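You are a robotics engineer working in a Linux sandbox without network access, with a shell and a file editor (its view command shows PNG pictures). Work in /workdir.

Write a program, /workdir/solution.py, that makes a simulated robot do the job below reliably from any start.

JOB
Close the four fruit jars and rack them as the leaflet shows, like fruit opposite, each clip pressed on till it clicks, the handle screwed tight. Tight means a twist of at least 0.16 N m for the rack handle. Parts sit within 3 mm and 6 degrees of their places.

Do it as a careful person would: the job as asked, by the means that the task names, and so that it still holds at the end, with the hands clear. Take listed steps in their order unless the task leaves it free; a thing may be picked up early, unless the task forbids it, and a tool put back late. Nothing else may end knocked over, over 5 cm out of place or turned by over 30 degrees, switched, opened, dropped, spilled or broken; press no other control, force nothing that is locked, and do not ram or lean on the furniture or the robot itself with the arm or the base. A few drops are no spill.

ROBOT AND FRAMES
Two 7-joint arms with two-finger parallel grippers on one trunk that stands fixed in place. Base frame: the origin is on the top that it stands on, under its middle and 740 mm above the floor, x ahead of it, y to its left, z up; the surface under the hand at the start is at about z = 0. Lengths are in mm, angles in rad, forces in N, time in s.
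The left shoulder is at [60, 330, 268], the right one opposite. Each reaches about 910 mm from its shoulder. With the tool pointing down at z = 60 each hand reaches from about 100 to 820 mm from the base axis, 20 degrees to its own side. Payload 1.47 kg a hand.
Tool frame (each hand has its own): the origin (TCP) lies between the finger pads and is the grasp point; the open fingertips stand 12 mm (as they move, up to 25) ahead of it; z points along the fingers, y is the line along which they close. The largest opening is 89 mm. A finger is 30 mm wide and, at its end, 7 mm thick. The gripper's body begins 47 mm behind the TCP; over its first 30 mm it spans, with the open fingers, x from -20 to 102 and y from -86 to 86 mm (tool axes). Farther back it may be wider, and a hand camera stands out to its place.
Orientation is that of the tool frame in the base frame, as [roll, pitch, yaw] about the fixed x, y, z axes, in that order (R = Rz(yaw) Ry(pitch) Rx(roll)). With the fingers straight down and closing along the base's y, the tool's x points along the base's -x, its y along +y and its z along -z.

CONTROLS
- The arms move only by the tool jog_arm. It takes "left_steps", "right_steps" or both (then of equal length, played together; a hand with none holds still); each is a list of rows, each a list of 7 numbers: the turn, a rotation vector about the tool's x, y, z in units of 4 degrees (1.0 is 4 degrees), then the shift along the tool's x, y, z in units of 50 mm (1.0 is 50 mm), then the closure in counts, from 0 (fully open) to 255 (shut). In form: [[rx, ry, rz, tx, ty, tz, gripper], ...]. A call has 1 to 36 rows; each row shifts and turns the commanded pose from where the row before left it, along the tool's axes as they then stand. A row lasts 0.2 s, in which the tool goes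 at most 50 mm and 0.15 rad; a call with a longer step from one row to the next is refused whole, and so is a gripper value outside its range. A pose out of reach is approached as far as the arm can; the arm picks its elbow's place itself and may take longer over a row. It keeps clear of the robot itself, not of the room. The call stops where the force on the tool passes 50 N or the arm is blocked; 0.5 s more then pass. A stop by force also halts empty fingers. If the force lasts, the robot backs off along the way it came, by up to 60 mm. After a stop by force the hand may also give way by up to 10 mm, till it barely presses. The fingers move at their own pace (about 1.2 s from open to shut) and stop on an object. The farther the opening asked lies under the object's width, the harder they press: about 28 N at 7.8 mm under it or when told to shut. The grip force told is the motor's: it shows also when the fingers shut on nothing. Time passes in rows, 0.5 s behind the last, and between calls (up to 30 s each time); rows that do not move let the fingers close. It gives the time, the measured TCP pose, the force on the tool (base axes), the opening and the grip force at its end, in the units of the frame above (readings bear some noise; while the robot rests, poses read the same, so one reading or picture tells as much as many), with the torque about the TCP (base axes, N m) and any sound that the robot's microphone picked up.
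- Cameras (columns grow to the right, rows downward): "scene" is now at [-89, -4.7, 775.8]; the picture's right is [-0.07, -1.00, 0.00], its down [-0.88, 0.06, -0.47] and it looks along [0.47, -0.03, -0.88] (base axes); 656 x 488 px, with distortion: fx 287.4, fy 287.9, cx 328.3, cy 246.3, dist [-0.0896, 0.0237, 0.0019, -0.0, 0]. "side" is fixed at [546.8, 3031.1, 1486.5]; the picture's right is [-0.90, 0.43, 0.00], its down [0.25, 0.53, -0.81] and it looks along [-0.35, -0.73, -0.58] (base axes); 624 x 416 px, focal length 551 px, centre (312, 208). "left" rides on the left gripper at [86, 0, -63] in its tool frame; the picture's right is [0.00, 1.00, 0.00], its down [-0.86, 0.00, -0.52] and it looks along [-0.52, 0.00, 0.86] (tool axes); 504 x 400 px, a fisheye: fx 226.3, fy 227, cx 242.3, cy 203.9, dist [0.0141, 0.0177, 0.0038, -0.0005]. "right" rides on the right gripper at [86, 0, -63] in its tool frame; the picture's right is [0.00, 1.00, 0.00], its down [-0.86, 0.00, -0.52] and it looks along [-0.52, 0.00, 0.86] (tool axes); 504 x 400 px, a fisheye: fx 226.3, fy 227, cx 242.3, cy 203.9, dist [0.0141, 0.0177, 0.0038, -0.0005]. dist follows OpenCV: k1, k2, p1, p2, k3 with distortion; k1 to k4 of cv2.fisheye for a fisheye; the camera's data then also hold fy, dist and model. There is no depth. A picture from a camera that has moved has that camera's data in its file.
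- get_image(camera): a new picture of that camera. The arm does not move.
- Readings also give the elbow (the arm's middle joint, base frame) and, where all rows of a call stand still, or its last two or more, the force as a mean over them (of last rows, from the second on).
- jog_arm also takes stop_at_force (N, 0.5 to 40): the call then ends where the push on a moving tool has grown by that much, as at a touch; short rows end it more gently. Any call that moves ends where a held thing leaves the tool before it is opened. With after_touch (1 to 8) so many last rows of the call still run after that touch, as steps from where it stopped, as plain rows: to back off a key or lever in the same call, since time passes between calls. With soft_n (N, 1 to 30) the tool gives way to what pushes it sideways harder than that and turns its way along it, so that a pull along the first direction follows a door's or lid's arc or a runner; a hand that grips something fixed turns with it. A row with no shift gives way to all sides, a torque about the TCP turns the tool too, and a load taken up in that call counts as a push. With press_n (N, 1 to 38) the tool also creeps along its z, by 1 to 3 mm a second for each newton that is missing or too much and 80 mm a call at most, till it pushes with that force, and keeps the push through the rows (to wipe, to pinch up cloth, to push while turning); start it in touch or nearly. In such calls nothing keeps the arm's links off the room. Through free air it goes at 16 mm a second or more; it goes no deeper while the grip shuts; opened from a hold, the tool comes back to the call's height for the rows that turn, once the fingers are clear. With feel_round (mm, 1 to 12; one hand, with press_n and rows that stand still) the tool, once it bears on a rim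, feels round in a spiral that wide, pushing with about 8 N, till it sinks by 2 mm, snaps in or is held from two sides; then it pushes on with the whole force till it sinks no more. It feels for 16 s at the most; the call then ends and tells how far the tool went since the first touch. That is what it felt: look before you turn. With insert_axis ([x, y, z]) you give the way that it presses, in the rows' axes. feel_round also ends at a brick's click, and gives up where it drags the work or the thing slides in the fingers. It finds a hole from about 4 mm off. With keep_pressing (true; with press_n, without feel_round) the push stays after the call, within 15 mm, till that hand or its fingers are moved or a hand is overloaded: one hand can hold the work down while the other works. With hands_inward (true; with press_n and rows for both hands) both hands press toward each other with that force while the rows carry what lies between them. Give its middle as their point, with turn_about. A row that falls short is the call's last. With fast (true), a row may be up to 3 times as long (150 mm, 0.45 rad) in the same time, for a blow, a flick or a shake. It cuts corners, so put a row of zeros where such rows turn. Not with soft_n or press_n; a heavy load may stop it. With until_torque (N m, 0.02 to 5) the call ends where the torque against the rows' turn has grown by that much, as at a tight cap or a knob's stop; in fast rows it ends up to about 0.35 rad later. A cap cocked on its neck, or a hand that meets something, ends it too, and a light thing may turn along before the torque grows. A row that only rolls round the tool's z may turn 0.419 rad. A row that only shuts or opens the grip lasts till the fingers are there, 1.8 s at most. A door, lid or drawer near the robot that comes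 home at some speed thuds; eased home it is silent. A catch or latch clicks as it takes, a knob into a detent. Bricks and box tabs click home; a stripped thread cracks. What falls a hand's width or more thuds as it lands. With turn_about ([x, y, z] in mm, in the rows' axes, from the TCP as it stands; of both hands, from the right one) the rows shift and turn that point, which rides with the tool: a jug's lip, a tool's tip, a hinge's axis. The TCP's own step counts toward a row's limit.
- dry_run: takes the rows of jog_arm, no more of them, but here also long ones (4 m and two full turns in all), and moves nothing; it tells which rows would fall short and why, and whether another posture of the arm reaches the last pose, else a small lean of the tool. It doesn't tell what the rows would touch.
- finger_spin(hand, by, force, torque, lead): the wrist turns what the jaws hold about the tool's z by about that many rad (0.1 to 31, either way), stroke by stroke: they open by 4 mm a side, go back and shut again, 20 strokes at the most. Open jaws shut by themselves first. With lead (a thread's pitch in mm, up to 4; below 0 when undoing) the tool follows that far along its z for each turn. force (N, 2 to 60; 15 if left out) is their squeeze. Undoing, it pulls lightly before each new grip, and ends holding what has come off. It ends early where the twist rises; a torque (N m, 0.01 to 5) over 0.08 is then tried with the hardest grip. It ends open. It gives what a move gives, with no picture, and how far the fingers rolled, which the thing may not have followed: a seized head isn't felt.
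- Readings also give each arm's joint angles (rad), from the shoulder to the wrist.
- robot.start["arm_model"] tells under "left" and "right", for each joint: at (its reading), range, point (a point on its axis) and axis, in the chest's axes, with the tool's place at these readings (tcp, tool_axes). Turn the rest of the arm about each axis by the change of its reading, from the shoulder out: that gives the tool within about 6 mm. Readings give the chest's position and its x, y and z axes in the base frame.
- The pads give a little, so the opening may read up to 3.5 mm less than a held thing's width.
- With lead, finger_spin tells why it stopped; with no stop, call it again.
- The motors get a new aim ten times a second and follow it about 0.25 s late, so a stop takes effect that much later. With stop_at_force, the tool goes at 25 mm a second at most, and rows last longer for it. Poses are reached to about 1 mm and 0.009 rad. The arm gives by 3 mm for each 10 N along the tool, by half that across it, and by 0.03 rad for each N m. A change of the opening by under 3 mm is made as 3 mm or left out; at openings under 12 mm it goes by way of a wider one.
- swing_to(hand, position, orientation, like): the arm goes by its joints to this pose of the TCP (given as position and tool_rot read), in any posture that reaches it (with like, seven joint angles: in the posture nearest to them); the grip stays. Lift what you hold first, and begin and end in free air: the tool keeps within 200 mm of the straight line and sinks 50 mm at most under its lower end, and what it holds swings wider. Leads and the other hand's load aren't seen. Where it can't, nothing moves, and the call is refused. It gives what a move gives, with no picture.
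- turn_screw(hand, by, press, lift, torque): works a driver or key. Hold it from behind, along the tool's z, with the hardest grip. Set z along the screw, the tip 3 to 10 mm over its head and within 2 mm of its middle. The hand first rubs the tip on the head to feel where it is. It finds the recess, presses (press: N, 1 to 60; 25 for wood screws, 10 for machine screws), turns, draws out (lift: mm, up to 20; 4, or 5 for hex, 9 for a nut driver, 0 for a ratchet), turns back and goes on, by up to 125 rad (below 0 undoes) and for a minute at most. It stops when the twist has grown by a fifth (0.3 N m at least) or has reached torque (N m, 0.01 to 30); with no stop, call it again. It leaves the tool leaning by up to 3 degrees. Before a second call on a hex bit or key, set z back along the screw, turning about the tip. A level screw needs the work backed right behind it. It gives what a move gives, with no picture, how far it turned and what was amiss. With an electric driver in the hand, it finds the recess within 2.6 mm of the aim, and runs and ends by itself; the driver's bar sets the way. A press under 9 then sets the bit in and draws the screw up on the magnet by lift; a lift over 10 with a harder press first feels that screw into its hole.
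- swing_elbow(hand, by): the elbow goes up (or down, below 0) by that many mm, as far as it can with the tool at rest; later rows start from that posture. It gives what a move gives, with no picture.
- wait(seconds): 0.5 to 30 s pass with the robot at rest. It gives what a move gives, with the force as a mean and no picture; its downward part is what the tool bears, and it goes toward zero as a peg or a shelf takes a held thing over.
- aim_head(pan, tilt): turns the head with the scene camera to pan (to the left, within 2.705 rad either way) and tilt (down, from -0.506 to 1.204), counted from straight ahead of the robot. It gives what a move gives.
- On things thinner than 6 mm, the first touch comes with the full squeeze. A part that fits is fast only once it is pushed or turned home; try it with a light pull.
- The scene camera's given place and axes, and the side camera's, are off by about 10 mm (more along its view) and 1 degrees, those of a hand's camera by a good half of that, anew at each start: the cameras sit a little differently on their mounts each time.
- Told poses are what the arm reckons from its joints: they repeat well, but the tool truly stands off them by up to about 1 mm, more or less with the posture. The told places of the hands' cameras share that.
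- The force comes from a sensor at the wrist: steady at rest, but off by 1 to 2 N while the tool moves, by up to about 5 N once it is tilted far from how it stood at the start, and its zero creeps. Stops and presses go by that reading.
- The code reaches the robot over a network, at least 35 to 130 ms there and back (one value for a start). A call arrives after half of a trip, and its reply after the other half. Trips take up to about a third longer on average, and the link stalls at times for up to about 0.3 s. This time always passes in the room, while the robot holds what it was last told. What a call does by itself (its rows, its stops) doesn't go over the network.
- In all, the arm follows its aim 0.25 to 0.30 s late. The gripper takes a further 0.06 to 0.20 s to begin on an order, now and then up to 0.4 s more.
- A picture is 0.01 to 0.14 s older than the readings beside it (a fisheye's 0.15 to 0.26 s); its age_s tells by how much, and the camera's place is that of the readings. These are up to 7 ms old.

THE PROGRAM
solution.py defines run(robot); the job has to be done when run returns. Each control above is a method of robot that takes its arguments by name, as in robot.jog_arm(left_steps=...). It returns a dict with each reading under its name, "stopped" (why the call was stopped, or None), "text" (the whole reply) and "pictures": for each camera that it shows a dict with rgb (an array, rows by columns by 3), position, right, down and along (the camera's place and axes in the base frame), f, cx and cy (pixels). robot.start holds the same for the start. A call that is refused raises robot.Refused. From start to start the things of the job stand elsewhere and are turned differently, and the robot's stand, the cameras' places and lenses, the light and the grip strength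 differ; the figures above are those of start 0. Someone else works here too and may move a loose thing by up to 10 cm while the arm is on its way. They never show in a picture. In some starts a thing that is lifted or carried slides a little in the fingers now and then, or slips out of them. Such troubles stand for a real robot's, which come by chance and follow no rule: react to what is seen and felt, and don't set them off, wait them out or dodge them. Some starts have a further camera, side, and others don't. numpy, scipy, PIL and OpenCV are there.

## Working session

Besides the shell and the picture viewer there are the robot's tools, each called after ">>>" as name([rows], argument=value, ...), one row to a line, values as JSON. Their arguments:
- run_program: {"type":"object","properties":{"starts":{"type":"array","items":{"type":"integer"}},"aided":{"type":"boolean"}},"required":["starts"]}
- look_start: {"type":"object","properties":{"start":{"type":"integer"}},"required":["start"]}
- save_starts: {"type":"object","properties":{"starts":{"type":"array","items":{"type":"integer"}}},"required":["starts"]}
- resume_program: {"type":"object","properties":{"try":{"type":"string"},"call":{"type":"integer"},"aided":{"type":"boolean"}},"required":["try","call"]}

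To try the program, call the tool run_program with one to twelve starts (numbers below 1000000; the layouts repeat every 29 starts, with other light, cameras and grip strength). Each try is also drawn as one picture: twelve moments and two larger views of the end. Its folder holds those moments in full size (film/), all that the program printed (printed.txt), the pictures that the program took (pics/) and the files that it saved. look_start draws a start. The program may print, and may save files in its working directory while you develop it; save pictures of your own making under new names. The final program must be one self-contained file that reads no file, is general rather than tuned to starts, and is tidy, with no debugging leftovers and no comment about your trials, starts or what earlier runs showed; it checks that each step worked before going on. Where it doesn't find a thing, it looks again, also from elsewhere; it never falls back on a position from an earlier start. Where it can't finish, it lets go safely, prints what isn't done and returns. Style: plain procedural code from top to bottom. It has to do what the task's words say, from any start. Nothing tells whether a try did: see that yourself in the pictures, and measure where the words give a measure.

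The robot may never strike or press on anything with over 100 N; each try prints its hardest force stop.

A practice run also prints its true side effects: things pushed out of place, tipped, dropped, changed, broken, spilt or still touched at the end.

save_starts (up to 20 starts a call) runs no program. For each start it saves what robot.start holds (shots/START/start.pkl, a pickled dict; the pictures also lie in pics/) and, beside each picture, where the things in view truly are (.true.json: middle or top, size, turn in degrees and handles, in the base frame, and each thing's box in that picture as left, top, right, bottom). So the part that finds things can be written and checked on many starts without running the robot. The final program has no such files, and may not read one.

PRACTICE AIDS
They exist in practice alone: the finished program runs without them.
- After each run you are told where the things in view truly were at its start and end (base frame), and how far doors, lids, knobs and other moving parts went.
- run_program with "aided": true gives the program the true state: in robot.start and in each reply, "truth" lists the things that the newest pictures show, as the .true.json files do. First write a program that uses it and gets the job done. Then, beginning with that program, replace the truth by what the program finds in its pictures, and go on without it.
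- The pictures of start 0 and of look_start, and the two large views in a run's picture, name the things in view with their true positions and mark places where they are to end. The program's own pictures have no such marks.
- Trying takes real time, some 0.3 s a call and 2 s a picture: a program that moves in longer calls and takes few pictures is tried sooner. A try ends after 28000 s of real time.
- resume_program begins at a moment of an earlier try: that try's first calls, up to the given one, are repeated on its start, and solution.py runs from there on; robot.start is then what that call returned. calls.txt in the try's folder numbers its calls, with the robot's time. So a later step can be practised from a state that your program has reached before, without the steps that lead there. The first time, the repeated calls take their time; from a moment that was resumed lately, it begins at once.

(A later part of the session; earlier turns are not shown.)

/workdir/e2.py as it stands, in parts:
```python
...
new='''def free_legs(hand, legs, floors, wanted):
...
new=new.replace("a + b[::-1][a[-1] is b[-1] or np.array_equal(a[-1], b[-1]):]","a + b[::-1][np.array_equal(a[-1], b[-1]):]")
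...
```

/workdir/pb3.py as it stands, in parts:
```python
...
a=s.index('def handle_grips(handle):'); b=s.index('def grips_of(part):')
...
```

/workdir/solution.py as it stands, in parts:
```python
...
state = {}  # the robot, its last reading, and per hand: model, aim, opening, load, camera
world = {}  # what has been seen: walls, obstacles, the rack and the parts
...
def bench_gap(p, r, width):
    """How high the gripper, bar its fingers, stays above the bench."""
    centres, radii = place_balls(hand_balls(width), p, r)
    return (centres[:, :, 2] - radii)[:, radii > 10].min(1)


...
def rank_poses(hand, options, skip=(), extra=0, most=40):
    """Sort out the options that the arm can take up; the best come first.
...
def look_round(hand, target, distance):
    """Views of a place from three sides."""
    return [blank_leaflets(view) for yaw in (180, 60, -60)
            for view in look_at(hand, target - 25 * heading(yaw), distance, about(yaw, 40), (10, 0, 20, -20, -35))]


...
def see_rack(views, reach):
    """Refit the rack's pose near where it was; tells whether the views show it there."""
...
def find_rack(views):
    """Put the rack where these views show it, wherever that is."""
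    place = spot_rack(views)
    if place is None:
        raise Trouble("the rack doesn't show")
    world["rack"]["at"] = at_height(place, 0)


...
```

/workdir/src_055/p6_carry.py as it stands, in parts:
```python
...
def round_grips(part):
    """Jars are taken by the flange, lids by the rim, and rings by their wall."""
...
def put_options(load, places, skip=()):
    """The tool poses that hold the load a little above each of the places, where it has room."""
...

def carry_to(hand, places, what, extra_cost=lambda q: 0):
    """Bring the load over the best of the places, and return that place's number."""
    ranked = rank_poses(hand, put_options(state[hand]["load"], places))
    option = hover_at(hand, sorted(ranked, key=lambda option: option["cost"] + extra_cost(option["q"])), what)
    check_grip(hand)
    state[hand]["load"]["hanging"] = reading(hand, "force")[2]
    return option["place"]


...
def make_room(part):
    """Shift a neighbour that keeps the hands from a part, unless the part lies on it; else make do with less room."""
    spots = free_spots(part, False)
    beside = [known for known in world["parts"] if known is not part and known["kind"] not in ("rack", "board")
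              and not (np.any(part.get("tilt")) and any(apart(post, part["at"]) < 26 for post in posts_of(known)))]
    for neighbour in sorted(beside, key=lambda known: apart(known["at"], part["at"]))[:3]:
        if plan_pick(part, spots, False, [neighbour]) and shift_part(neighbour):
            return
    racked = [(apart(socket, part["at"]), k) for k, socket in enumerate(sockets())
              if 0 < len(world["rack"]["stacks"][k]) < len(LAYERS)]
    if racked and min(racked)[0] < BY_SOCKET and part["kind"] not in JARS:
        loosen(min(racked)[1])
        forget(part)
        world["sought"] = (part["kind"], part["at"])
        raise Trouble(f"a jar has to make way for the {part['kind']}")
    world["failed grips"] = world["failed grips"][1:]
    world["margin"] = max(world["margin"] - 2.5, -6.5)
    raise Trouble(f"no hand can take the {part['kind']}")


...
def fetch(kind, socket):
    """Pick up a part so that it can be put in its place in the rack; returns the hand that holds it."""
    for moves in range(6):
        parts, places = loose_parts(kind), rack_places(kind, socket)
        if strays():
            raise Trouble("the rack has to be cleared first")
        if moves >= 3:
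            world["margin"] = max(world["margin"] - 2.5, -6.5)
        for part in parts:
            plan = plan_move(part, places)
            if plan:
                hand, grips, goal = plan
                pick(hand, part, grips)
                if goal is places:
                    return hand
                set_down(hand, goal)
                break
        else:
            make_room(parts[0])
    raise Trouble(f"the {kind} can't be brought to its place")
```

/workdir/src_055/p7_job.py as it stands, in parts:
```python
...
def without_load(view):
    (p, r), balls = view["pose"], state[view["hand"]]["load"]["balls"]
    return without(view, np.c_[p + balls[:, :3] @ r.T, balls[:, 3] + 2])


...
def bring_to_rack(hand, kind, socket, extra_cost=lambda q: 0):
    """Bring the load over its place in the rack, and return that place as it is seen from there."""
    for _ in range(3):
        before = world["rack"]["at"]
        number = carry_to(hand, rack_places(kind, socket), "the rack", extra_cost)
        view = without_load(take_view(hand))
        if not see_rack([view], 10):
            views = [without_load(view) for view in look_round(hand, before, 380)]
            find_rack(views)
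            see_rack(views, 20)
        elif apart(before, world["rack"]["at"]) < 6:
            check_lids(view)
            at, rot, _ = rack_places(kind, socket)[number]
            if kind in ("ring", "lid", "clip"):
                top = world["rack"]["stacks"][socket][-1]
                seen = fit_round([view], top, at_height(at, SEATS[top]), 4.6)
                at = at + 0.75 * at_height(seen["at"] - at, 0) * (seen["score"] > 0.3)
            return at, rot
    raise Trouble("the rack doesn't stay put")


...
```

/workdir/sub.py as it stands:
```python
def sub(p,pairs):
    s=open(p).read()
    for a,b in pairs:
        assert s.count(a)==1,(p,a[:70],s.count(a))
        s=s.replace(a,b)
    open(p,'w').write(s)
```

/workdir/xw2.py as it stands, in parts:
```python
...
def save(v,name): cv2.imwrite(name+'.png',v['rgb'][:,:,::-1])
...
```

```bash
cd /workdir && sed -n 1,175p src/p5_survey.py && cat dev.py && python - <<'E'
from PIL import Image, ImageDraw
names=['376_left','385_left','403_right','415_right','418_right','421_right','425_right','429_right','453_right']
W=Image.new('RGB',(504*3,400*3))
for i,n in enumerate(names):
    im=Image.open(f'runs/056_start268/pics/{n}.png').convert('RGB'); ImageDraw.Draw(im).text((5,5),n,fill='yellow'); W.paste(im,((i%3)*504,(i//3)*400))
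W.save('v/a.png')
E
```

```text
# ---------------------------------------------------------------- looking about

def other(hand):
    return HANDS[hand == "left"]


def park(hand):
    """Lean an arm back with its hand high up, turned outward as far as there is room, out of the other's way."""
    rests = np.array([(outward, -1.1, 0, 1.5, 0, 1.6, 0) for outward in (0.9, 0.5, 0.25, 0)])
    roomy = travel_gaps(hand, rests).min(1) > 25
    rest = rests[roomy][0] if roomy.any() else rests[-1]
    p, r, _, _ = forward(hand, rest)
    travel(hand, rest, p[0], r[0])
    state[hand].update(rest=rest, parked=True)


def take_turn(hand):
    """Let this hand be the one that works; the other one rests."""
    if not state[other(hand)]["parked"]:
        park(other(hand))
    state["working"], state[hand]["parked"] = hand, False


def hand_near(place):
    """The hand to look at a place with: the working one, unless the other is much nearer."""
    hand = state["working"]
    far = {side: apart(place, state[side]["arm"]["points"][0]) for side in HANDS}
    return other(hand) if far[hand] > max(600, far[other(hand)]) and state[other(hand)]["mount"].any() else hand


def about(yaw, spread, cost=0.0):
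    return [(yaw + change, cost + abs(change) / 40) for change in range(-spread, spread + 1, 20)]


def look_at(hand, target, distance, yaws, tilts=(10, 0, 20)):
    """A view of the target from about that far, in a list; empty where the arm can't get there."""
    take_turn(hand)
    options, opening = [], reading(hand, "grip_width") if state[hand]["load"] else OPEN
    for yaw, yaw_cost in yaws:
        for rank, tilt in enumerate(tilts):
            r = turn(UP, yaw) @ DOWN @ turn((0, 1, 0), tilt)
            options.append({"p": np.array(target) - r @ (distance * SIGHT_LINE + CAMERA_AT), "r": r, "back": 0 * UP,
                            "opening": opening, "cost": yaw_cost + 0.7 * rank})
    try:
        hover_at(hand, rank_poses(hand, options, extra=11), "a viewpoint")
    except Trouble:
        return []
    return [take_view(hand)]


def look_round(hand, target, distance):
    """Views of a place from three sides."""
    return [blank_leaflets(view) for yaw in (180, 60, -60)
            for view in look_at(hand, target - 25 * heading(yaw), distance, about(yaw, 40), (10, 0, 20, -20, -35))]


def overview(thorough=False):
    """Views of the bench from above everything on it, each hand taking its own half."""
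    far = 130 - world["bench"]["edge"]
    spots = {"left": [(240, 420), (430, 400), (430, 130), (230, 130)],
             "right": [(200, far), (500, far), (430, -130), (230, -130)]}
    if thorough:
        spots["left"] += [(100, 160), (520, 250)]
        spots["right"] += [(100, -160), (60, far), (350, -330), (600, far)]
    views = []
    for hand in HANDS:
        for x, y in spots[hand]:
            views += look_at(hand, (x, y, 0), 440, about(180, 60) + about(0, 60, 0.5))
    return views


def calibrate(hand):
    """Look at the empty rack from all round, and so learn how the hand's camera sits."""
    rack, views = world["rack"], []
    for yaw, aside, distance, tilts in ((180, 60, 230, (10, 20)), (110, -70, 260, (0, 10)), (30, 0, 200, (20, 10)),
                                        (-50, 70, 260, (0, 10)), (-120, -50, 220, (20, 10))):
        views += look_at(hand, rack["at"] + aside * heading(yaw + 90), distance, about(yaw, 40), tilts + (-20, -35))
    if not views:
        raise Trouble("the rack is out of this hand's sight")
    found = max((fit_holes(view, (*rack["at"][:2], 0), 45) for view in views[:2]), key=lambda fit: fit[1])[0][:3]
    for _ in range(2):
        state[hand]["mount"], found, misfit = fit_mount(views, found)
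    if misfit > 0.6:
        state[hand]["mount"] = np.zeros(6)
        raise Trouble("the views of the rack don't agree")
    rack.update(at=at_height(found, 0), yaw=found[2])
    return views


# ---------------------------------------------------------------- keeping track of the parts

def parts_of(kind):
    return [part for part in world["parts"] if part["kind"] == kind]


def forget(*parts):
    world["parts"] = [known for known in world["parts"] if not any(known is part for part in parts)]


def still_needed(kind):
    return (2 if kind in JARS else 4) - sum(stack.count(kind) for stack in world["rack"]["stacks"])


def in_rack(part):
    return any(apart(part["at"], socket) < 35 and stack for socket, stack in zip(sockets(), world["rack"]["stacks"]))


def over_rack(part):
    return apart(part["at"], world["rack"]["at"]) < 110


def strays():
    """The loose parts, bar the handle, that lie on the rack or close by a socket; jars come first."""
    return [part for kind in SEATS for part in parts_of(kind)
            if over_rack(part) or any(apart(part["at"], socket) < BY_SOCKET for socket in sockets())]


def loosen(socket):
    """Count the jar in a socket, with what lies on it, as a loose part again, so that it gets lifted out."""
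    stack = world["rack"]["stacks"][socket]
    if 0 < len(stack) < len(LAYERS):
        world["parts"].append({"kind": stack[0], "at": sockets()[socket], "top": stack[-1]})
        world["doubtful"].add(socket)
        stack.clear()


def find_rounds(views, kind):
    """The loose round parts of a kind that the views show, the clearest first."""
    found, jars = [], [socket for socket, stack in zip(sockets(), world["rack"]["stacks"]) if stack]
    jars += [part["at"] for part in world["parts"] if "top" in part]
    if jars and kind not in JARS:
        tops = np.concatenate([jar + np.r_[circle(21, 66, 12), [66 * UP]] for jar in jars])
        views = [without(view, np.c_[tops, np.full(len(tops), 13)]) for view in views]
    for place, _ in spot_round(views, kind)[:9]:
        part = fit_round(views, kind, at_height(place, 0), 8)
        raised = fit_round(views, kind, at_height(place, 15), 8, 9)
        if raised["score"] > part["score"] + (0 if kind == "ring" else 0.1):
            part = raised
        if part["score"] < 0.25 or in_rack(part) or any(apart(part["at"], known["at"]) < 30 for known in found):
            continue
        if kind in JARS or part["score"] > 0.34 or with_tilt(views, part)["score"] > 0.34:
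            found.append(part)
    found.sort(key=lambda part: -part["score"])
    if kind in JARS and sum(part["score"] > 0.4 for part in found) < still_needed(kind):
        for jar in [jar for jar in spot_fallen_jars(views) if jar["kind"] == kind][:1]:
            found = [jar] + [part for part in found if apart(part["at"], jar["at"]) > 50]
    return found[:still_needed(kind)]


def take_stock(views):
    """Work out anew from views of the whole bench where the loose parts, bar the clips, and the clutter are."""
    views = [blank_leaflets(view) for view in views]
    forget(*(part for kind in (*MARKS, "handle") for part in parts_of(kind)))
    for kind in MARKS:
        world["parts"] += find_rounds(views, kind)
    found = [spot_handle(views)] + ([] if parts_of("board") else [fit_board(views, parts_of("ring"))])
    world["parts"] += [part for part in found if part]
    map_clutter(views, 0)
    clear_clutter([world["rack"]])
    for place in spot_blue(views)[:2]:
        if not parts_of("handle"):
            search_near("handle", place)


def see_rack(views, reach):
    """Refit the rack's pose near where it was; tells whether the views show it there."""
    rack = world["rack"]
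    plate = rim_score(views, "plate", rack["at"])
    empty = [hole for k, stack in enumerate(rack["stacks"]) if not stack for hole in HOLES[5 * k:5 * k + 5]]
    holes = [hole_score(view, np.array(empty)) for view in views if empty]
    tops = [(k, stack[:3][-1]) for k, stack in enumerate(rack["stacks"]) if stack]
    rims = [(at_height(SOCKETS[k], SEATS[kind])[None], rim_score(views, kind, at_height(sockets()[k], SEATS[kind])))
            for k, kind in tops]
# offline harness: exec(open('dev.py').read())
import glob,pickle,json,time,os,sys
for _f in sorted(glob.glob('/workdir/src/p*.py')): exec(compile(open(_f).read(),_f,'exec'))
def begin_off(st):
    state.clear(); world.clear(); state.update(robot=None,reading=st)
    for h in HANDS:
        state[h]=dict(arm=load_arm(st,h),load=None,opening=88.8,mount=np.zeros(6),refused=[],parked=True,rest=joints(h)); state[h]['aim']=pose(h)
def truth(s):
    T={}
    for f in glob.glob(f'/workdir/shots/{s%29}/pics/*.true.json'):
        for t in json.load(open(f))['things']: T[(t['name'],tuple(t['centre']))]=t
    return list(T.values())
def start_of(s): return pickle.load(open(f'/workdir/shots/{s}/start.pkl','rb'))
def grid(ims,cols,out='/workdir/v/a.png'):
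    ims=[np.dstack([i]*3) if i.ndim==2 else i for i in ims]
    h=max(i.shape[0] for i in ims)+2; w=max(i.shape[1] for i in ims)+2
    M=np.zeros((-(-len(ims)//cols)*h,cols*w,3),np.uint8)
    for k,i in enumerate(ims): M[k//cols*h:k//cols*h+i.shape[0],k%cols*w:k%cols*w+i.shape[1]]=i
    cv2.imwrite(out,M)
def u8(a,lo=0,hi=1): return np.nan_to_num(np.clip((a-lo)/(hi-lo),0,1)*255).astype(np.uint8)
def label(im,t):
    im=np.ascontiguousarray(im); cv2.putText(im,str(t),(3,13),0,0.45,(0,0,0),3); cv2.putText(im,str(t),(3,13),0,0.45,(0,255,255),1); return im
def top(a): return np.ascontiguousarray(a[::-1,::-1])
def load_log(d): return pickle.load(open(f'/workdir/runs/{d}/log.pkl','rb'))
def load_run(d,final=True,only=None):
    L=load_log(d); st=L['start']
    if 'arm_model' not in st: st={**st,'arm_model':start_of(0)['arm_model']}
    begin_off(st); V=[]
    for h in HANDS:
        if 'arms' in L: state[h]['arm']=L['arms'][h]
        if L.get('wood',{}).get(h) is not None: state[h]['wood']=L['wood'][h]
    for n,e in enumerate(L['log']):
        if only and not only(n,e): continue
        state['reading']=e['reading']
        for h in HANDS: state[h]['mount']=L['mounts'][h] if final else e['mount']
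        v=make_view(e['hand'],e['picture']); v.update(n=n,**{k:e.get(k) for k in('tag','reading','truth','load','parts','call')}); V.append(v)
    world.update(L['world']); world.setdefault('margin',1.0); fixup(); return V
def at_view(v):
    state['reading']=v['reading']; state[v['hand']]['load']=v['load']; state['working']=v['hand']
    if v['parts']:
        import copy; world['parts']=copy.deepcopy(v['parts']); world['rack']=world['parts'][0]; fixup()
NAMES={'cherry':'cherry jar','plum':'yellow plum jar','lid':'glass lid','ring':'rubber ring','clip':'spring clip','rack':'preserving rack'}
def nearest(T,kind,p): 
    return min((t for t in T if t['name']==NAMES[kind]),key=lambda t:np.linalg.norm(np.array(t['centre'])-p))
def tool_of(rd,h): return np.array(rd[h+'_position']),Rotation.from_euler('xyz',rd[h+'_tool_rot']).as_matrix()
def rgbf(v):
    im=v['rgb'][:,:,::-1].astype(np.float32); im[np.isnan(v['colour'][...,0])]=np.nan; return im
def over(v,curves,cen,half=50,sc=4,gain=1.3,img=None):
    u=np.round(project(v,np.array(cen,float))).astype(int); x0,y0=u-half
    M=np.float32([[sc,0,-x0*sc+sc/2-.5],[0,sc,-y0*sc+sc/2-.5]])
    src=v['rgb'][:,:,::-1].copy() if img is None else np.dstack([img]*3)
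    im=cv2.warpAffine(src,M,(int(2*half*sc),int(2*half*sc)),flags=cv2.INTER_CUBIC)
    im=np.clip(im*float(gain),0,255).astype(np.uint8)
    cols=[(0,255,255),(255,255,0),(255,0,255),(0,255,0),(0,0,255),(255,100,0)]
    for k,C in enumerate(curves):
        for q in project(v,np.array(C,float)).reshape(-1,2)@M[:,:2].T+M[:,2]: cv2.circle(im,tuple(np.round(q*4).astype(int)),4,cols[k%6],-1,cv2.LINE_AA,2)
    return im
def brief(x):
    if isinstance(x,dict): return '{'+' '.join(f"{brief(v)}" if k in('kind','at') else f"{k}={brief(v)}" for k,v in x.items() if k not in('balls','rot','r','q','back'))+'}'
    if isinstance(x,(bool,np.bool_,str)) or x is None: return str(x)
    if isinstance(x,(float,np.floating)): return f'{x:.2f}' if abs(x)<2 else f'{x:.1f}'
    if isinstance(x,(list,tuple,np.ndarray)): return '['+' '.join(brief(v) for v in x)+']'
    return str(x)
def load_ck(d,k):
    L=load_log(d); c=pickle.loads(L['ck'][k]); state.clear(); world.clear(); state.update(c['state']); world.update(c['world']); fixup()
    state['reading']=[x['reading'] for x in L['calls'] if x['reading'].get('time')==c['time'] and 'left_position' in x['reading']][-1]; clear_clutter([]); [(state[h].setdefault('refused',[]),state[h].setdefault('parked',h!=state['working'])) for h in HANDS]; world.setdefault('doubtful',set()); world.setdefault('sought',None); world.setdefault('hidden',None); world.setdefault('margin',1.0); return L

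def fixup():
    world.setdefault('faintest clip',CLEAR_CLIP)
    for p in world['parts']:
        if p['kind']=='clip': p.setdefault('way','standing' if p['standing'] else 'lying')
        if p['kind']=='handle' and 'axis' not in p: p['axis']=unit(np.cross(UP,p['stem'])) if not p['standing'] else heading(p.get('yaw',0))
```

View /workdir/v/a.png

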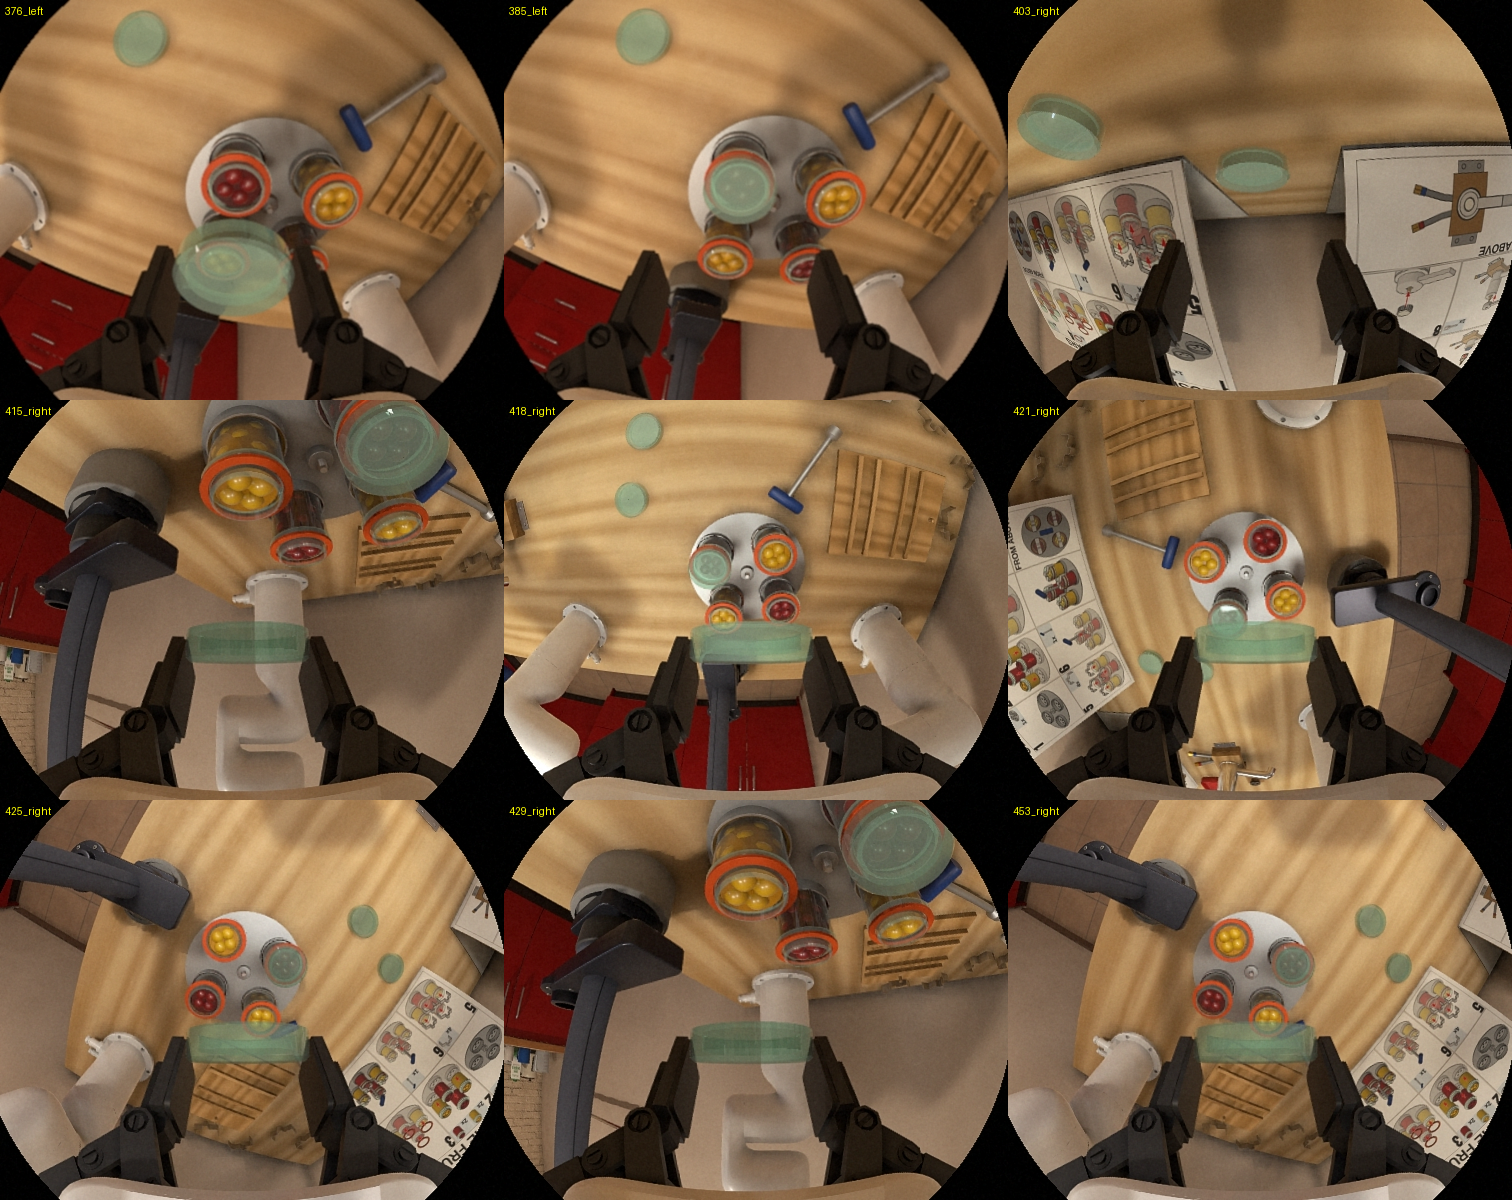

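```bash
cd /workdir && sed -n 175,225p src/p5_survey.py && sed -n '/^def line_of/,$p' src/p1_motion.py
```

```text
            for k, kind in tops]

    def score(poses):
        return (plate(poses * (1, 1, 0)) + sum(fit(poses) for fit in holes) * len(empty) / 10 / len(views)
                + sum(fit(laid_out(seat, poses)[:, 0]) for seat, fit in rims) / 4)

    before = np.array([*rack["at"][:2], rack["yaw"]])
    best, _ = best_fit(score, before, (reach, reach, 2 * reach), (2, 2, 3))
    if plate(best[None] * (1, 1, 0))[0] < 0.2:
        return False
    if np.abs(best - before).max() < 3:
        best = (best + before) / 2
    rack.update(at=at_height(best, 0), yaw=best[2])
    return True


def find_rack(views):
    """Put the rack where these views show it, wherever that is."""
    place = spot_rack(views)
    if place is None:
        raise Trouble("the rack doesn't show")
    world["rack"]["at"] = at_height(place, 0)


def survey():
    """Map the room, find the rack, learn how the cameras sit, and find the parts."""
    views = overview()
    map_room(views)
    find_rack(views)
    map_clutter([blank_leaflets({**view, "colour": view["colour"].copy()}) for view in views], 1)
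    among_parts = np.linalg.norm(bench_grid(*CLUTTER_AREA, CELL) - world["rack"]["at"], axis=-1) < 280
    world["heights"][among_parts] = np.minimum(world["heights"][among_parts], HEIGHTS["cherry"] + 10)
    clear_clutter([])
    calibrate("right")
    for _ in range(2):
        try:
            calibrate("left")
            break
        except Trouble as trouble:
            print(f"The left hand's camera isn't set up: {trouble}.")
            find_rack(look_round("right", world["rack"]["at"], 380))
            calibrate("right")
    map_room(views)
    take_stock(views)
    search_for("clip", False)


def survey_clips(xs, ys, fallen):
    """Look closely at a stretch of the bench for the clips, which hardly show from afar."""
    views = []
    for row, y in enumerate(np.linspace(*ys, int((ys[1] - ys[0]) / 190) + 2)):
def line_of(q0, q1):
    return np.linspace(q0, q1, int(np.abs(q1 - q0).max() / 0.07) + 3)


def free_legs(hand, legs, floors, wanted):
    """Which straight legs in joint space keep the wanted distance; near tight ends less is asked."""
    if not legs:
        return np.zeros(0, bool)
    lines = [line_of(a, b) for a, b in legs]
    q = np.concatenate(lines)
    for end, gaps in floors:
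        wanted = np.minimum(wanted, gaps - 2 + 25 * np.abs(q - end)[:, :6].max(1, keepdims=True))
    bad = (travel_gaps(hand, q) < wanted).any(1)
    return np.array([not part.any() for part in np.split(bad, np.cumsum([len(line) for line in lines])[:-1])])


def waypoints(hand, starts, ends, spread, random):
    """Postures scattered about and above the lines from some of the starts to some of the ends."""
    first, last = (random.choice(postures, 60) for postures in (starts, ends))
    share = random.uniform(0, 1, (60, 7))
    share[:30] = share[:30, :1].round()
    via = first + share * (last - first)
    p, r, _, _ = forward(hand, via)
    p += random.normal(0, 150 * spread, p.shape) + UP * random.uniform(np.where(p[:, 2:] > 400, -150, 20), 200)
    load = state[hand]["load"]
    if load and load["level"]:
        r = np.array([turn(UP, bearing(x)) @ load["rot"].T for x in r @ load["rot"][:, 0]])
    via[:, 2] += random.normal(0, spread, 60)
    via, good = inverse(hand, p, r, via, 15)
    return via[good & (via[:, 1] > -1.1)]


def find_route(hand, goal):
    """Postures that lead to the goal: straight, else along two trees of paths grown from either end."""
    start, random = joints(hand), np.random.default_rng(0)
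    floors = list(zip((start, goal), travel_gaps(hand, np.array([start, goal]))))
    if free_legs(hand, [(start, goal)], floors, 22.0)[0]:
        return [goal]
    trees = [[[start]], [[goal]]]
    tips = lambda paths: np.array([path[-1] for path in paths])
    for spread, wanted in ((0.15, 22), (0.4, 22), (0.8, 22), (0.4, 15), (0.6, 15), (0.3, 9), (0.6, 9), (0.8, 9)):
        via = waypoints(hand, *map(tips, trees), spread, random)
        via = via[travel_gaps(hand, via).min(1) > wanted] if len(via) else via
        for paths in trees:
            grown = [paths[k] + [v] for v in via for k in np.argsort(np.abs(tips(paths) - v).sum(1))[:2]]
            free = free_legs(hand, [path[-2:] for path in grown], floors, wanted)
            paths += list({path[-1].tobytes(): path for path, ok in zip(grown, free) if ok}.values())
        routes = sorted(((a, b) for a in trees[0] for b in trees[1]), key=lambda pair: (
            2 * np.abs(pair[0][-1] - pair[1][-1]).sum() + np.abs(np.diff(pair[0] + pair[1][::-1], axis=0)).sum()))[:60]
        for (a, b), free in zip(routes, free_legs(hand, [(a[-1], b[-1]) for a, b in routes], floors, wanted)):
            if free:
                return (a + b[::-1][np.array_equal(a[-1], b[-1]):])[1:]
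    raise Trouble("no clear way for the arm")


def travel(hand, goal, p, r):
    """Swing the arm through free air into the posture goal, which holds the tool at (p, r)."""
    stops = [joints(hand)]
    for q in find_route(hand, goal):
        line = line_of(stops[-1], q)
        places, turns, points, _ = forward(hand, line)
        paces = [np.linalg.norm(np.diff(track, axis=0), axis=1).sum() / most for track, most in (
            (places, 190), (points[:, 5], 150), (turns[:, :, 2], 0.55), (line[:, :6], 0.9), (line[:, 6:], 1.6))]
        stops += list(np.linspace(stops[-1], q, int(max(paces)) + 2)[1:])
    places, turns, _, _ = forward(hand, np.array(stops))
    places[-1], turns[-1] = p, r
    for q, place, rot in list(zip(stops, places, turns))[1:]:
        try:
            reply = command("swing_to", hand=hand, position=place.tolist(), like=q.tolist(),
                            orientation=Rotation.from_matrix(rot).as_euler("xyz").tolist())
            state[hand]["aim"] = pose(hand) if reply["stopped"] else (place, rot)
            if reply["stopped"]:
                raise Trouble(reply["stopped"])
        except Trouble:
            state[hand]["refused"] = state[hand]["refused"][-7:] + [q]
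            raise


def rank_poses(hand, options, skip=(), extra=0, most=40):
    """Sort out the options that the arm can take up; the best come first.

    An option holds the working pose "p", "r", the way "back" from it to where the hand hovers,
    the fingers' "opening" and a "cost". Those returned also hold the hovering posture "q", and
    a cost raised by tight gaps and awkward postures.
    """
    if not options:
        return []
    p, r, back, opening = (np.array([o[key] for o in options]) for key in ("p", "r", "back", "opening"))
    away, gap = -WITHDRAW * r[:, :, 2], np.zeros(len(options))
    for width in set(opening):
        same = opening == width
        gap[same] = np.min([hand_gap((p + way)[same], r[same], width, skip)
                            for way in (0 * back, 0.15 * back, 0.5 * back, back, away)], 0)
    cost = np.array([o["cost"] for o in options]) + 12 / (np.maximum(gap, 0) + 2)
    order = [i for i in np.argsort(cost) if gap[i] >= world["margin"] + extra]
    ranked = []
    for first in range(0, min(len(order), 6 * most), most):
        chosen = np.array(order[first:first + most])
        low, index = postures(hand, p[chosen], r[chosen])
        if not len(low):
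            continue
        index = chosen[index]
        high, good = inverse(hand, p[index] + back[index], r[index], low, 12)
        drawn, clear = inverse(hand, p[index] + away[index], r[index], low, 8)
        room = np.min([arm_gap(hand, q) for q in (low, high, drawn)], 0)
        total = (cost[index] + np.maximum(awkwardness(hand, low), awkwardness(hand, high))
                 + 10 / (np.maximum(room, 0) + 5) + 0.06 * np.abs(high - joints(hand)).sum(1))
        good &= clear & (room > world["margin"] - 1) & (np.abs(high - low).max(1) < 1.0)
        ranked += [{**options[index[k]], "q": high[k], "cost": total[k], "number": index[k], "skip": skip}
                   for k in np.flatnonzero(good)]
        if len({o["number"] for o in ranked}) >= 6:
            break
    return sorted(ranked, key=lambda o: o["cost"])


def hover_at(hand, ranked, what):
    """Travel to the hovering pose of the first option that works, take up its opening, and return that option."""
    reason = "out of reach"
    for option in ranked[:6]:
        if arm_gap(hand, option["q"][None])[0] < world["margin"] - 3:
            continue
        try:
            set_fingers(hand, min(option["opening"], state[hand]["opening"]))
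            travel(hand, option["q"], option["p"] + option["back"], option["r"])
            set_fingers(hand, option["opening"])
            return option
        except Trouble as trouble:
            reason = str(trouble)
    raise Trouble(f"can't get to {what}: {reason}")
```

```bash
cd /workdir && sed -n '/^def hand_balls/,/^def lose_load/p' src/p1_motion.py; sed -n '/^def rim_score/,/^def with_tilt/p' src/p4_parts.py; cat runs/056_start268/pics/415_right.json | tr -d ' \n' | cut -c1-600; cat mk.sh
```

```text
def hand_balls(width):
    """The gripper and its camera as balls (x, y, z, radius) in the tool frame."""
    tip, y = tip_reach(width), width / 2
    balls = [(0, 0, -150, 42), (0, 0, -112, 40), (86, 0, -72, 22), (48, 0, -92, 16), (0, 0, -67, 21),
             (-45, 0, -112, 18)]
    for s in (-1, 1):
        balls += [(x, s * (y + 3.5), tip - back, 4) for x in (-11, 0, 11) for back in (4, 13)]
        balls += [(x, s * (y + 6), tip - 28, 7) for x in (-8, 8)]
        balls += [(0, s * (y + 10), tip - 46, 15), (0, s * (44 + y / 2), -62, 20), (0, s * 30, -80, 26)]
    return np.array(balls, float)


def place_balls(balls, p, r):
    centres = p[:, None] + np.einsum("nij,kj->nki", r, balls[:, :3])
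    return centres, balls[:, 3]


def arm_balls(hand, q):
    """The arm's links as balls, from the shoulder to the wrist, and the tool poses."""
    p, r, points, axes = forward(hand, q)
    side = state[hand]["arm"]["side"]
    shoulder, elbow, wrist, flange = points[:, 1], points[:, 3], points[:, 5], points[:, 6]
    upper, fore, z = axes[:, 2] * side, axes[:, 4] * side, r[:, :, 2]
    a2, a4, a6 = axes[:, 1] * side, axes[:, 3] * side, axes[:, 5] * side
    root = wrist - 342.5 * fore
    balls = [(shoulder, 56), (shoulder + 85 * a2, 56), (shoulder + 85 * a2 + 80 * upper, 56),
             (shoulder + 25 * a2 + 135 * upper, 56), (shoulder + 190 * upper, 50),
             (shoulder + 250 * upper, 54), (elbow, 56), (elbow - 85 * a4, 56),
             (root + 70 * fore - 75 * a4, 56), (root + 120 * fore - 10 * a4, 54), (root + 180 * fore, 46),
             (root + 235 * fore, 44), (root + 285 * fore - 60 * a6, 34), (wrist - 60 * a6, 42), (wrist, 48),
             (flange - 125 * z, 40), (flange - 90 * z, 47), (flange - 45 * z, 44)]
    return np.stack([c for c, _ in balls], 1), np.array([size for _, size in balls], float), p, r


def gap_to_room(centres, radii, skip=()):
    """Per row, the least gap from the balls to the walls, the leaflets, the clutter and the parts."""
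    parts = [part for part in world["parts"] if not any(part is skipped for skipped in skip)]
    cells = (centres - (CLUTTER_AREA[0][0], CLUTTER_AREA[1][0], 0)) / CELL
    gap = ndimage.map_coordinates(world["clutter"], cells.transpose(2, 0, 1), order=1, mode="nearest")
    for planes in world["solids"] + [planes for part in parts for planes in solids_of(part)]:
        gap = np.minimum(gap, (centres @ planes[:, :3].T - planes[:, 3]).max(-1))
    for posts in [FIXED_POSTS[:2], FIXED_POSTS[2:4], FIXED_POSTS[4:]] + [np.array(posts_of(part)) for part in parts]:
        extent = np.ptp(posts[:, :2], axis=0).max() + posts[:, 2].max()
        near = ((np.abs(centres[..., :2] - posts[0, :2]).max(-1) < extent + radii + 40)
                & (centres[..., 2] < posts[:, 3].max() + radii + 40))
        points = centres[near][:, None]
        side = np.hypot(points[..., 0] - posts[:, 0], points[..., 1] - posts[:, 1]) - posts[:, 2]
        above = points[..., 2] - posts[:, 3]
        outside = np.hypot(np.maximum(side, 0), np.maximum(above, 0))
        gap[near] = np.minimum(gap[near], (outside + np.minimum(np.maximum(side, above), 0)).min(1))
    return np.minimum((gap - radii).min(1), 40)


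def gap_between(centres, radii, others, other_radii):
    distance = np.linalg.norm(centres[:, :, None] - others[..., None, :, :], axis=-1)
    return (distance - radii[:, None] - other_radii).min((1, 2))


def bench_gap(p, r, width):
    """How high the gripper, bar its fingers, stays above the bench."""
    centres, radii = place_balls(hand_balls(width), p, r)
    return (centres[:, :, 2] - radii)[:, radii > 10].min(1)


def hand_gap(p, r, width, skip=()):
    """The gripper's gap to the room and the bench; it drops steeply where the robot guards the arms' bases."""
    centres, radii = place_balls(hand_balls(width), p, r)
    return np.min([gap_to_room(centres, radii, skip), bench_gap(p, r, width),
                   6 * (gap_between(centres, radii, BASES[:, :3], BASES[:, 3]) - 19)], 0)


def arm_gap(hand, q):
    """The gap of the arm's links to the room, and of arm and gripper to the rest of the robot."""
    centres, radii, p, r = arm_balls(hand, q)
    gap = np.minimum(gap_to_room(centres[:, 2:], radii[2:]), (centres[:, 4:, 2] - radii[4:]).min(1)) - 8
    balls = hand_balls(OPEN)
    grip, grip_radii = place_balls(balls[balls[:, 3] > 10], p, r)
    whole, whole_radii = np.concatenate([centres[:, 2:], grip], 1), np.r_[radii[2:], grip_radii]
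    gap = np.minimum(gap, gap_between(whole[:, 10:], whole_radii[10:], centres[:, :5], radii[:5]) - 25)
    gap = np.minimum(gap, gap_between(whole[:, 8:], whole_radii[8:], BASES[:, :3], BASES[:, 3]) - 12)
    gap = np.minimum(gap, gap_between(grip, grip_radii, centres[:, 5:12], radii[5:12]))
    for refused in state[hand]["refused"]:
        gap = np.minimum(gap, 200 * np.abs((q - refused) * (1, 1, 1, 1, 0.6, 0.6, 0.4)).max(1) - 30)
    links, link_radii, other_p, other_r = arm_balls(other(hand), state[other(hand)]["rest"])
    fingers, finger_radii = place_balls(balls[balls[:, 3] > 10], other_p, other_r)
    rest = np.concatenate([links[0], fingers[0], MAST[2:, :3]])
    rest_radii = np.r_[link_radii, finger_radii, MAST[2:, 3] - 30]
    return np.minimum(gap, gap_between(whole, whole_radii, rest, rest_radii) - 28)


def travel_gaps(hand, q):
    """Per posture, the gaps of gripper and load to the room and the bench, the arm's gap, and one for tipping."""
    p, r, _, _ = forward(hand, q)
    load = state[hand]["load"]
    balls = hand_balls(reading(hand, "grip_width"))
    balls = np.concatenate([balls[balls[:, 3] > 5], [[0, 0, 12, 16]]] + ([load["balls"]] if load else []))
    centres, radii = place_balls(balls, p, r)
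    upright = r[:, 2] @ load["rot"][:, 2] if load and load["level"] else np.ones(len(q))
    return np.c_[gap_to_room(centres, radii), (centres[:, :, 2] - radii).min(1) - 50, arm_gap(hand, q),
                 (upright - np.cos(np.radians(11))) * 3000]


# ---------------------------------------------------------------- moving

def command(name, **arguments):
    try:
        reply = getattr(state["robot"], name)(**arguments)
    except state["robot"].Refused as refusal:
        raise Trouble(f"{name} was refused: {refusal}") from None
    if "left_position" in reply:
        state["reading"] = reply
    if reply.get("heard"):
        state["heard"] = True
    if "left the tool" in (reply.get("stopped") or "") and state[state["working"]]["load"]:
        lose_load(state["working"])
    return reply


def lose_load(hand):
def rim_score(views, kind, centre):
    """A function that tells how well a part's round edges fit the views for rows of (x, y, z, two tilts)."""
    normals, probes = circle(1, 0, 60), []
    rims = RIMS["lid on ring" if kind == "lid" and centre[2] > 60 else kind]
    for view in views:
        for colour, inside, weight, outline, circles in rims:
            radii, heights = np.array(circles, float).T
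            eye = camera_pose(view)[0] - centre - heights.mean() * UP
            chosen = (outline * (radii - np.outer((normals @ eye - radii.mean()) / eye[2], heights))).argmax(1)
            edge = normals * radii[chosen, None] + heights[chosen, None] * UP
            blur = normals * np.linalg.norm(eye) / 230
            sides = [np.concatenate([edge + sign * k * blur for k in (1.0, 2.2)]) for sign in (-inside, inside)]
            probes.append((view, colour(view), *sides, weight / len(views)))

    def score(poses):
        at, rot = poses[:, None, :3], tipped(poses[:, 3:]).transpose(0, 2, 1) if poses[:, 3:].any() else np.eye(3)
        return sum(weight * mean_seen(np.clip(sample(view, at + inner @ rot, image)
                                              - sample(view, at + outer @ rot, image), -0.3, 1))
                   for view, image, inner, outer, weight in probes)

    return score


def best_views(views, centre, count):
    """The views that show what lies about a point best: from near by and with little in the way."""
    hidden = [np.isnan(sample(view, centre + circle(25, 0, 12))[:, 0]).mean() for view in views]
    costs = [np.linalg.norm(view["place"] - centre) * (1 + 2 * share) for view, share in zip(views, hidden)]
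    return [views[i] for i in np.argsort(costs) if hidden[i] < 0.7][:count]


def fit_round(views, kind, start, reach, rise=0, tilt=(0, 0)):
    """A round part with the middle of its underside within reach of start, and a score for the fit."""
    views = best_views(views, start + 55 * UP * (kind in JARS), 3) or views[:1]
    score = rim_score(views, kind, start)
    best, fit = best_fit(score, (*start, *tilt), (reach, reach, rise, 0, 0), (1.5, 1.5, 3, 1, 1))
    return {"kind": kind, "at": at_height(best, max(best[2], 0)), "tilt": best[3:], "score": fit}


def with_tilt(views, part):
{"position":[180.0,89.1,172.6],"right":[0.9035,-0.4286,0.0007],"down":[-0.125,-0.2617,0.957],"along":[-0.41,-0.8648,-0.29],"f":226.3,"cx":242.3,"cy":203.9,"fy":227.0,"dist":[0.0141,0.0177,0.0038,-0.0005],"model":"fisheye","age_s":0.219}
#!/bin/sh
{ cat src/p*.py; sed "s/INJECTED/$(cat inject.txt)/" log.py; } > solution.py
```

```bash
cd /workdir && for n in 415 429 442; do cat runs/056_start268/pics/${n}_right.json | tr -d ' \n' | cut -c1-140; echo; done; sed -n '/^def spot_rack/,/^def hole_score/p' src/p3_room.py; cat log.py | head -90; cat inject.txt; cat resume.txt
```

```text
{"position":[180.0,89.1,172.6],"right":[0.9035,-0.4286,0.0007],"down":[-0.125,-0.2617,0.957],"along":[-0.41,-0.8648,-0.29],"f":226.3,"cx":24

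{"position":[181.5,90.5,172.7],"right":[0.9006,-0.4347,-0.0013],"down":[-0.1245,-0.2606,0.9574],"along":[-0.4165,-0.862,-0.2887],"f":226.3,"

{"position":[182.1,91.0,171.6],"right":[0.9027,-0.4304,-0.0026],"down":[-0.1204,-0.2582,0.9585],"along":[-0.4132,-0.865,-0.2849],"f":226.3,"

def spot_rack(views):
    """Where the rack's grey plate roughly is, or None."""
    grid = bench_grid((0, 750), (-850, 650), 5, 6)
    grey = mosaic(views, greyness, grid) * on_bench(grid)
    found = peaks(disc_mean(grey, 5, 0, 95) - disc_mean(grey, 5, 105, 125), grid, 0.3, 100)
    return found[0][0] if found else None


def hole_score(view, holes):


# ================= dev only
import pickle as _pk, time as _tm, inspect as _in, os as _os, copy as _cp
_LOG=[]; _CALLS=[]; _CK=[]; _REF=[]
def _tag(): return '/'.join([f.function for f in _in.stack()[2:14] if f.function not in('w','run','<module>','persist','assemble','advance','_run_code','run_path','_run_module_code','_run_module_as_main')][::-1])
_mk=make_view
def make_view(hand,picture):
    v=_mk(hand,picture); v['n']=len(_LOG)
    _LOG.append(dict(hand=hand,picture=picture,reading={k:x for k,x in state['reading'].items() if k not in('pictures','text','truth')},mount=state[hand]['mount'].copy(),
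        tag=_tag(),truth=state.get('truth'),load=_cp.deepcopy(state[hand]['load']),parts=_cp.deepcopy(world.get('parts')),call=len(_CALLS)))
    return v
_cmd=command
def command(name,**a):
    try: r=_cmd(name,**a)
    except Trouble as e:
        _REF.append(dict(name=name,args=a,tag=_tag(),reading={k:x for k,x in state['reading'].items() if k not in('pictures','text','truth')},text=str(e))); raise
    if name=='swing_to' and np.abs(joints(a['hand'])-a['like']).max()>0.1: print('   ~',r.get('time'),a['hand'],np.round(a['like'],2).tolist(),np.round(joints(a['hand']),2).tolist(),file=_OUT)
    if 'truth' in r: state['truth']=r['truth']
    h=state['working']
    _CALLS.append(dict(name=name,args=a if name=="swing_to" else None,text=r["text"] if "out of reach" in r["text"] else None,tag=_tag(),hand=h,reading={k:x for k,x in r.items() if k not in('pictures','text','truth')},truth=r.get('truth'),load=_cp.deepcopy(state[h]['load']) if h else None))
    if r.get('heard') or (r.get('stopped') and 'changed by as much' not in r['stopped']): print('   !',r.get('time'),_CALLS[-1]['tag'],r.get('heard'),(r.get('stopped') or '')[:110],file=_OUT)
    return r
def _b(x): return str(x).replace("'",'').replace('kind: ','').replace('at: ','').replace(',','').replace('score: ','s').replace('standing: ','')
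def _r(x):
    if isinstance(x,dict): return {k:_r(v) for k,v in x.items() if k in('kind','at','yaw','way','score','cost','tilt','top','gap','opening','size')}
    if isinstance(x,np.ndarray): return np.round(x,1).tolist()
    if isinstance(x,(float,np.floating)): return round(float(x),2)
    if isinstance(x,(list,tuple)): return [_r(v) for v in x[:3]]
    return x
def _wrap(name,text):
    f=globals()[name]
    def w(*a,**k):
        t=_tm.process_time()
        try: out=f(*a,**k)
        except (Trouble,Missing) as e: print(f"{state['reading']['time']:.0f}",name,'TROUBLE',e,file=_OUT); raise
        print(f"{state['reading']['time']:.0f} v{len(_LOG)}",name,_b(text(a,out)),f'[{_tm.process_time()-t:.1f}s]',file=_OUT,flush=True); return out
    globals()[name]=w
_OUT=open('trace.txt','w')
_wrap('see_again',lambda a,o:(_r(a[1]),'->',_r(o)))
_wrap('plan_pick',lambda a,o:(a[0]['kind'],a[2],o and (o[0],_r(o[1][0]),'tilt',round(np.degrees(np.arccos(-o[1][0]['r'][2,2]))))))
_wrap('see_rack',lambda a,o:(o,_r(world['rack'])))
_wrap('touch_down',lambda a,o:(_r(a[1]),'high',_r(o)))
_wrap('fit_board',lambda a,o:_r(o))
_wrap('lies_on_jar',lambda a,o:(a[1],o,_r(fit_round(a[0],a[1],a[2],6)['at']-a[2])))
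_wrap('inspect',lambda a,o:(a[0],world['rack']['stacks'][a[0]]))
_wrap('search_near',lambda a,o:(_r(a[1]),[_r(p) for p in parts_of(a[0])]))
_wrap('make_room',lambda a,o:_r(a[0]))
_wrap('spin',lambda a,o:(_r(a[1]),o,'Mz',reading(a[0],'moment')[2],'z',_r(pose(a[0])[0][2]),'F',reading(a[0],'force')))
_wrap('pick',lambda a,o:(_r(state[a[0]]['load']),reading(a[0],'grip_width')))
_wrap('calibrate',lambda a,o:(a[0],len(o),np.round(state[a[0]]['mount'],3).tolist(),_r(world['rack'])))
_wrap('take_stock',lambda a,o:[_r(p) for p in world['parts']])
_wrap('note_clips',lambda a,o:[_r(p) for p in parts_of('clip')])
_wrap('press_home',lambda a,o:(max(c['reading'][a[0]+'_force'][2] for c in _CALLS[-3:]),_r(pose(a[0])[0])))
_wrap('screw_down',lambda a,o:(_r(o),reading(a[0],'moment')))
_INJ=INJECTED; _DONE=set(); _ct=carry_to; _RND=np.random.default_rng(_os.getpid())
def carry_to(hand,places,what,*a):
    n=_ct(hand,places,what,*a); L=state[hand]['load']; k='jar' if L['kind'] in JARS else L['kind']
    key=(k,sum(len(s) for s in world['rack']['stacks']))
    if what=='the rack' and k in _INJ and key not in _DONE and _RND.random()<_INJ[k]:
        _DONE.add(key); print(f"{state['reading']['time']:.0f} v{len(_LOG)} INJECT",key,_r(places[n][0]),file=_OUT)
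        shift(hand,np.array([*_RND.normal(0,2,2),0])); grip(hand,min(OPEN,L['size']+10)); command('wait',seconds=1); lose_load(hand)
    return n
_pi=pick; _N2={}
def pick(hand,part,grips):
    _pi(hand,part,grips); L=state[hand]['load']; k=('jar' if L['kind'] in JARS else L['kind'])+'2'
    if k in _INJ and _N2.get(k,0)<_INJ[k][1] and _RND.random()<_INJ[k][0]:
        _N2[k]=_N2.get(k,0)+1; p,r=state[hand]['aim']
        try: glide(hand,p+UP*_RND.uniform(0,110),r@turn(unit(_RND.normal(0,1,3)),_RND.uniform(0,20)))
        except Trouble: pass
        print(f"{state['reading']['time']:.0f} v{len(_LOG)} INJECT",(k,_N2[k]),_r(pose(hand)[0]),file=_OUT)
        grip(hand,min(OPEN,L['size']+10)); command('wait',seconds=1); lose_load(hand)
_ps=persist
def persist(step,*a):
    _CK.append(_pk.dumps(dict(time=state['reading']['time'],step=(step.__name__,a),state={k:({j:y for j,y in x.items() if j!='rays'} if k in HANDS else x) for k,x in state.items() if k not in('robot','reading','truth')},world={k:x for k,x in world.items() if k!='clutter'})))
    print(f"== ck{len(_CK)-1} {state['reading']['time']}",step.__name__,[len(x) for x in world['rack']['stacks']],file=_OUT,flush=True)
    def traced(*b):
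        try: return step(*b)
        except (Trouble,Missing) as e: print(f"{state['reading']['time']:.0f} RETRY",e,file=_OUT,flush=True); raise
        except Exception:
            import traceback; print('RETRY CRASH',traceback.format_exc()[-900:],file=_OUT,flush=True); raise
    return _ps(traced)
_run=run
def run(robot):
    t=_tm.time()
    try:
        if robot.start['time']>1:
            d,k,_=min((l.split() for l in open('/workdir/resume.txt')),key=lambda l:abs(float(l[2])-robot.start['time'])); c=_pk.loads(_pk.load(open(f'/workdir/runs/{d}/log.pkl','rb'))['ck'][int(k)])
            state.update(c['state'],robot=robot,reading=robot.start); world.update(c['world']); [p.setdefault('way','standing' if p['standing'] else 'lying') for p in parts_of('clip')]; clear_clutter([]); [(state[h].setdefault('refused',[]),state[h].setdefault('parked',h!=state['working'])) for h in HANDS]; world.setdefault('doubtful',set()); world.setdefault('sought',None); world.setdefault('hidden',None); world.setdefault('margin',1.0); world.setdefault('faintest clip',CLEAR_CLIP); finish() if 'finish' in globals() else (assemble(),persist(stand_down))
        else: _run(robot)
{}
051_start243 17 1126.2
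048_start181 17 1432.6
048_start184 18 1247.0
```

```bash
cd /workdir && python - <<'E'
exec(open('dev.py').read())
lid={"kind":"lid","at":np.array([519.,203,0])}
world.update(margin=1.0,rack={"at":np.array([185.,-46,0])})
for o in round_grips(lid)[:28]:
    g=bench_gap(o['p'][None],o['r'][None],o['opening'])[0]
    t=np.degrees(np.arccos(-o['r'][2,2]))
    if t>35 and o['opening']==76: print(round(t),'camera side z',round(o['r'][2,0],2),'bench gap at pick',round(g,2),'pick ok',g>=1,'put ok',g+8-2>8)
E
python - <<'E'
import sys; sys.path.insert(0,'/workdir')
from sub import sub
sub('/workdir/src/p7_job.py',[
('''    """Bring the load over its place in the rack, and return that place as it is seen from there."""
    for _ in range(3):
''','''    """Bring the load over its place in the rack, and return that place as it is seen from there, or else from afar."""
    seen_from_afar = False
    for _ in range(3):
'''),
('''        if not see_rack([view], 10):
            views = [without_load(view) for view in look_round(hand, before, 380)]
            find_rack(views)
            see_rack(views, 20)
''','''        if not see_rack([view], 10) and not seen_from_afar:
            views = [without_load(view) for view in look_round(hand, before, 380)]
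            find_rack(views)
            seen_from_afar = see_rack(views, 20)
''')])
sub('/workdir/src/p6_carry.py',[
('''def carry_to(hand, places, what, extra_cost=lambda q: 0):
    """Bring the load over the best of the places, and return that place's number."""
    ranked = rank_poses(hand, put_options(state[hand]["load"], places))
''','''def make_do():
    """Accept less room round the hand for the rest of this step."""
    world["margin"] = max(world["margin"] - 2.5, -6.5)


def carry_to(hand, places, what, extra_cost=lambda q: 0):
    """Bring the load over the best of the places, and return that place's number."""
    ranked = rank_poses(hand, put_options(state[hand]["load"], places))
    if not ranked:
        make_do()
'''),
('''    world["failed grips"] = world["failed grips"][1:]
    world["margin"] = max(world["margin"] - 2.5, -6.5)
''','''    world["failed grips"] = world["failed grips"][1:]
    make_do()
'''),
('''        if moves >= 3:
            world["margin"] = max(world["margin"] - 2.5, -6.5)
''','''        if moves >= 3:
            make_do()
''')])
E
sh mk.sh && python -c "import ast;ast.parse(open('/workdir/solution.py').read())" && awk 'length>120' src/p*.py | head
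```

```text
42 camera side z -0.67 bench gap at pick 1.9 pick ok True put ok False
42 camera side z 0.67 bench gap at pick 34.93 pick ok True put ok True
42 camera side z 0.67 bench gap at pick 34.93 pick ok True put ok True
42 camera side z -0.67 bench gap at pick 1.9 pick ok True put ok False
```

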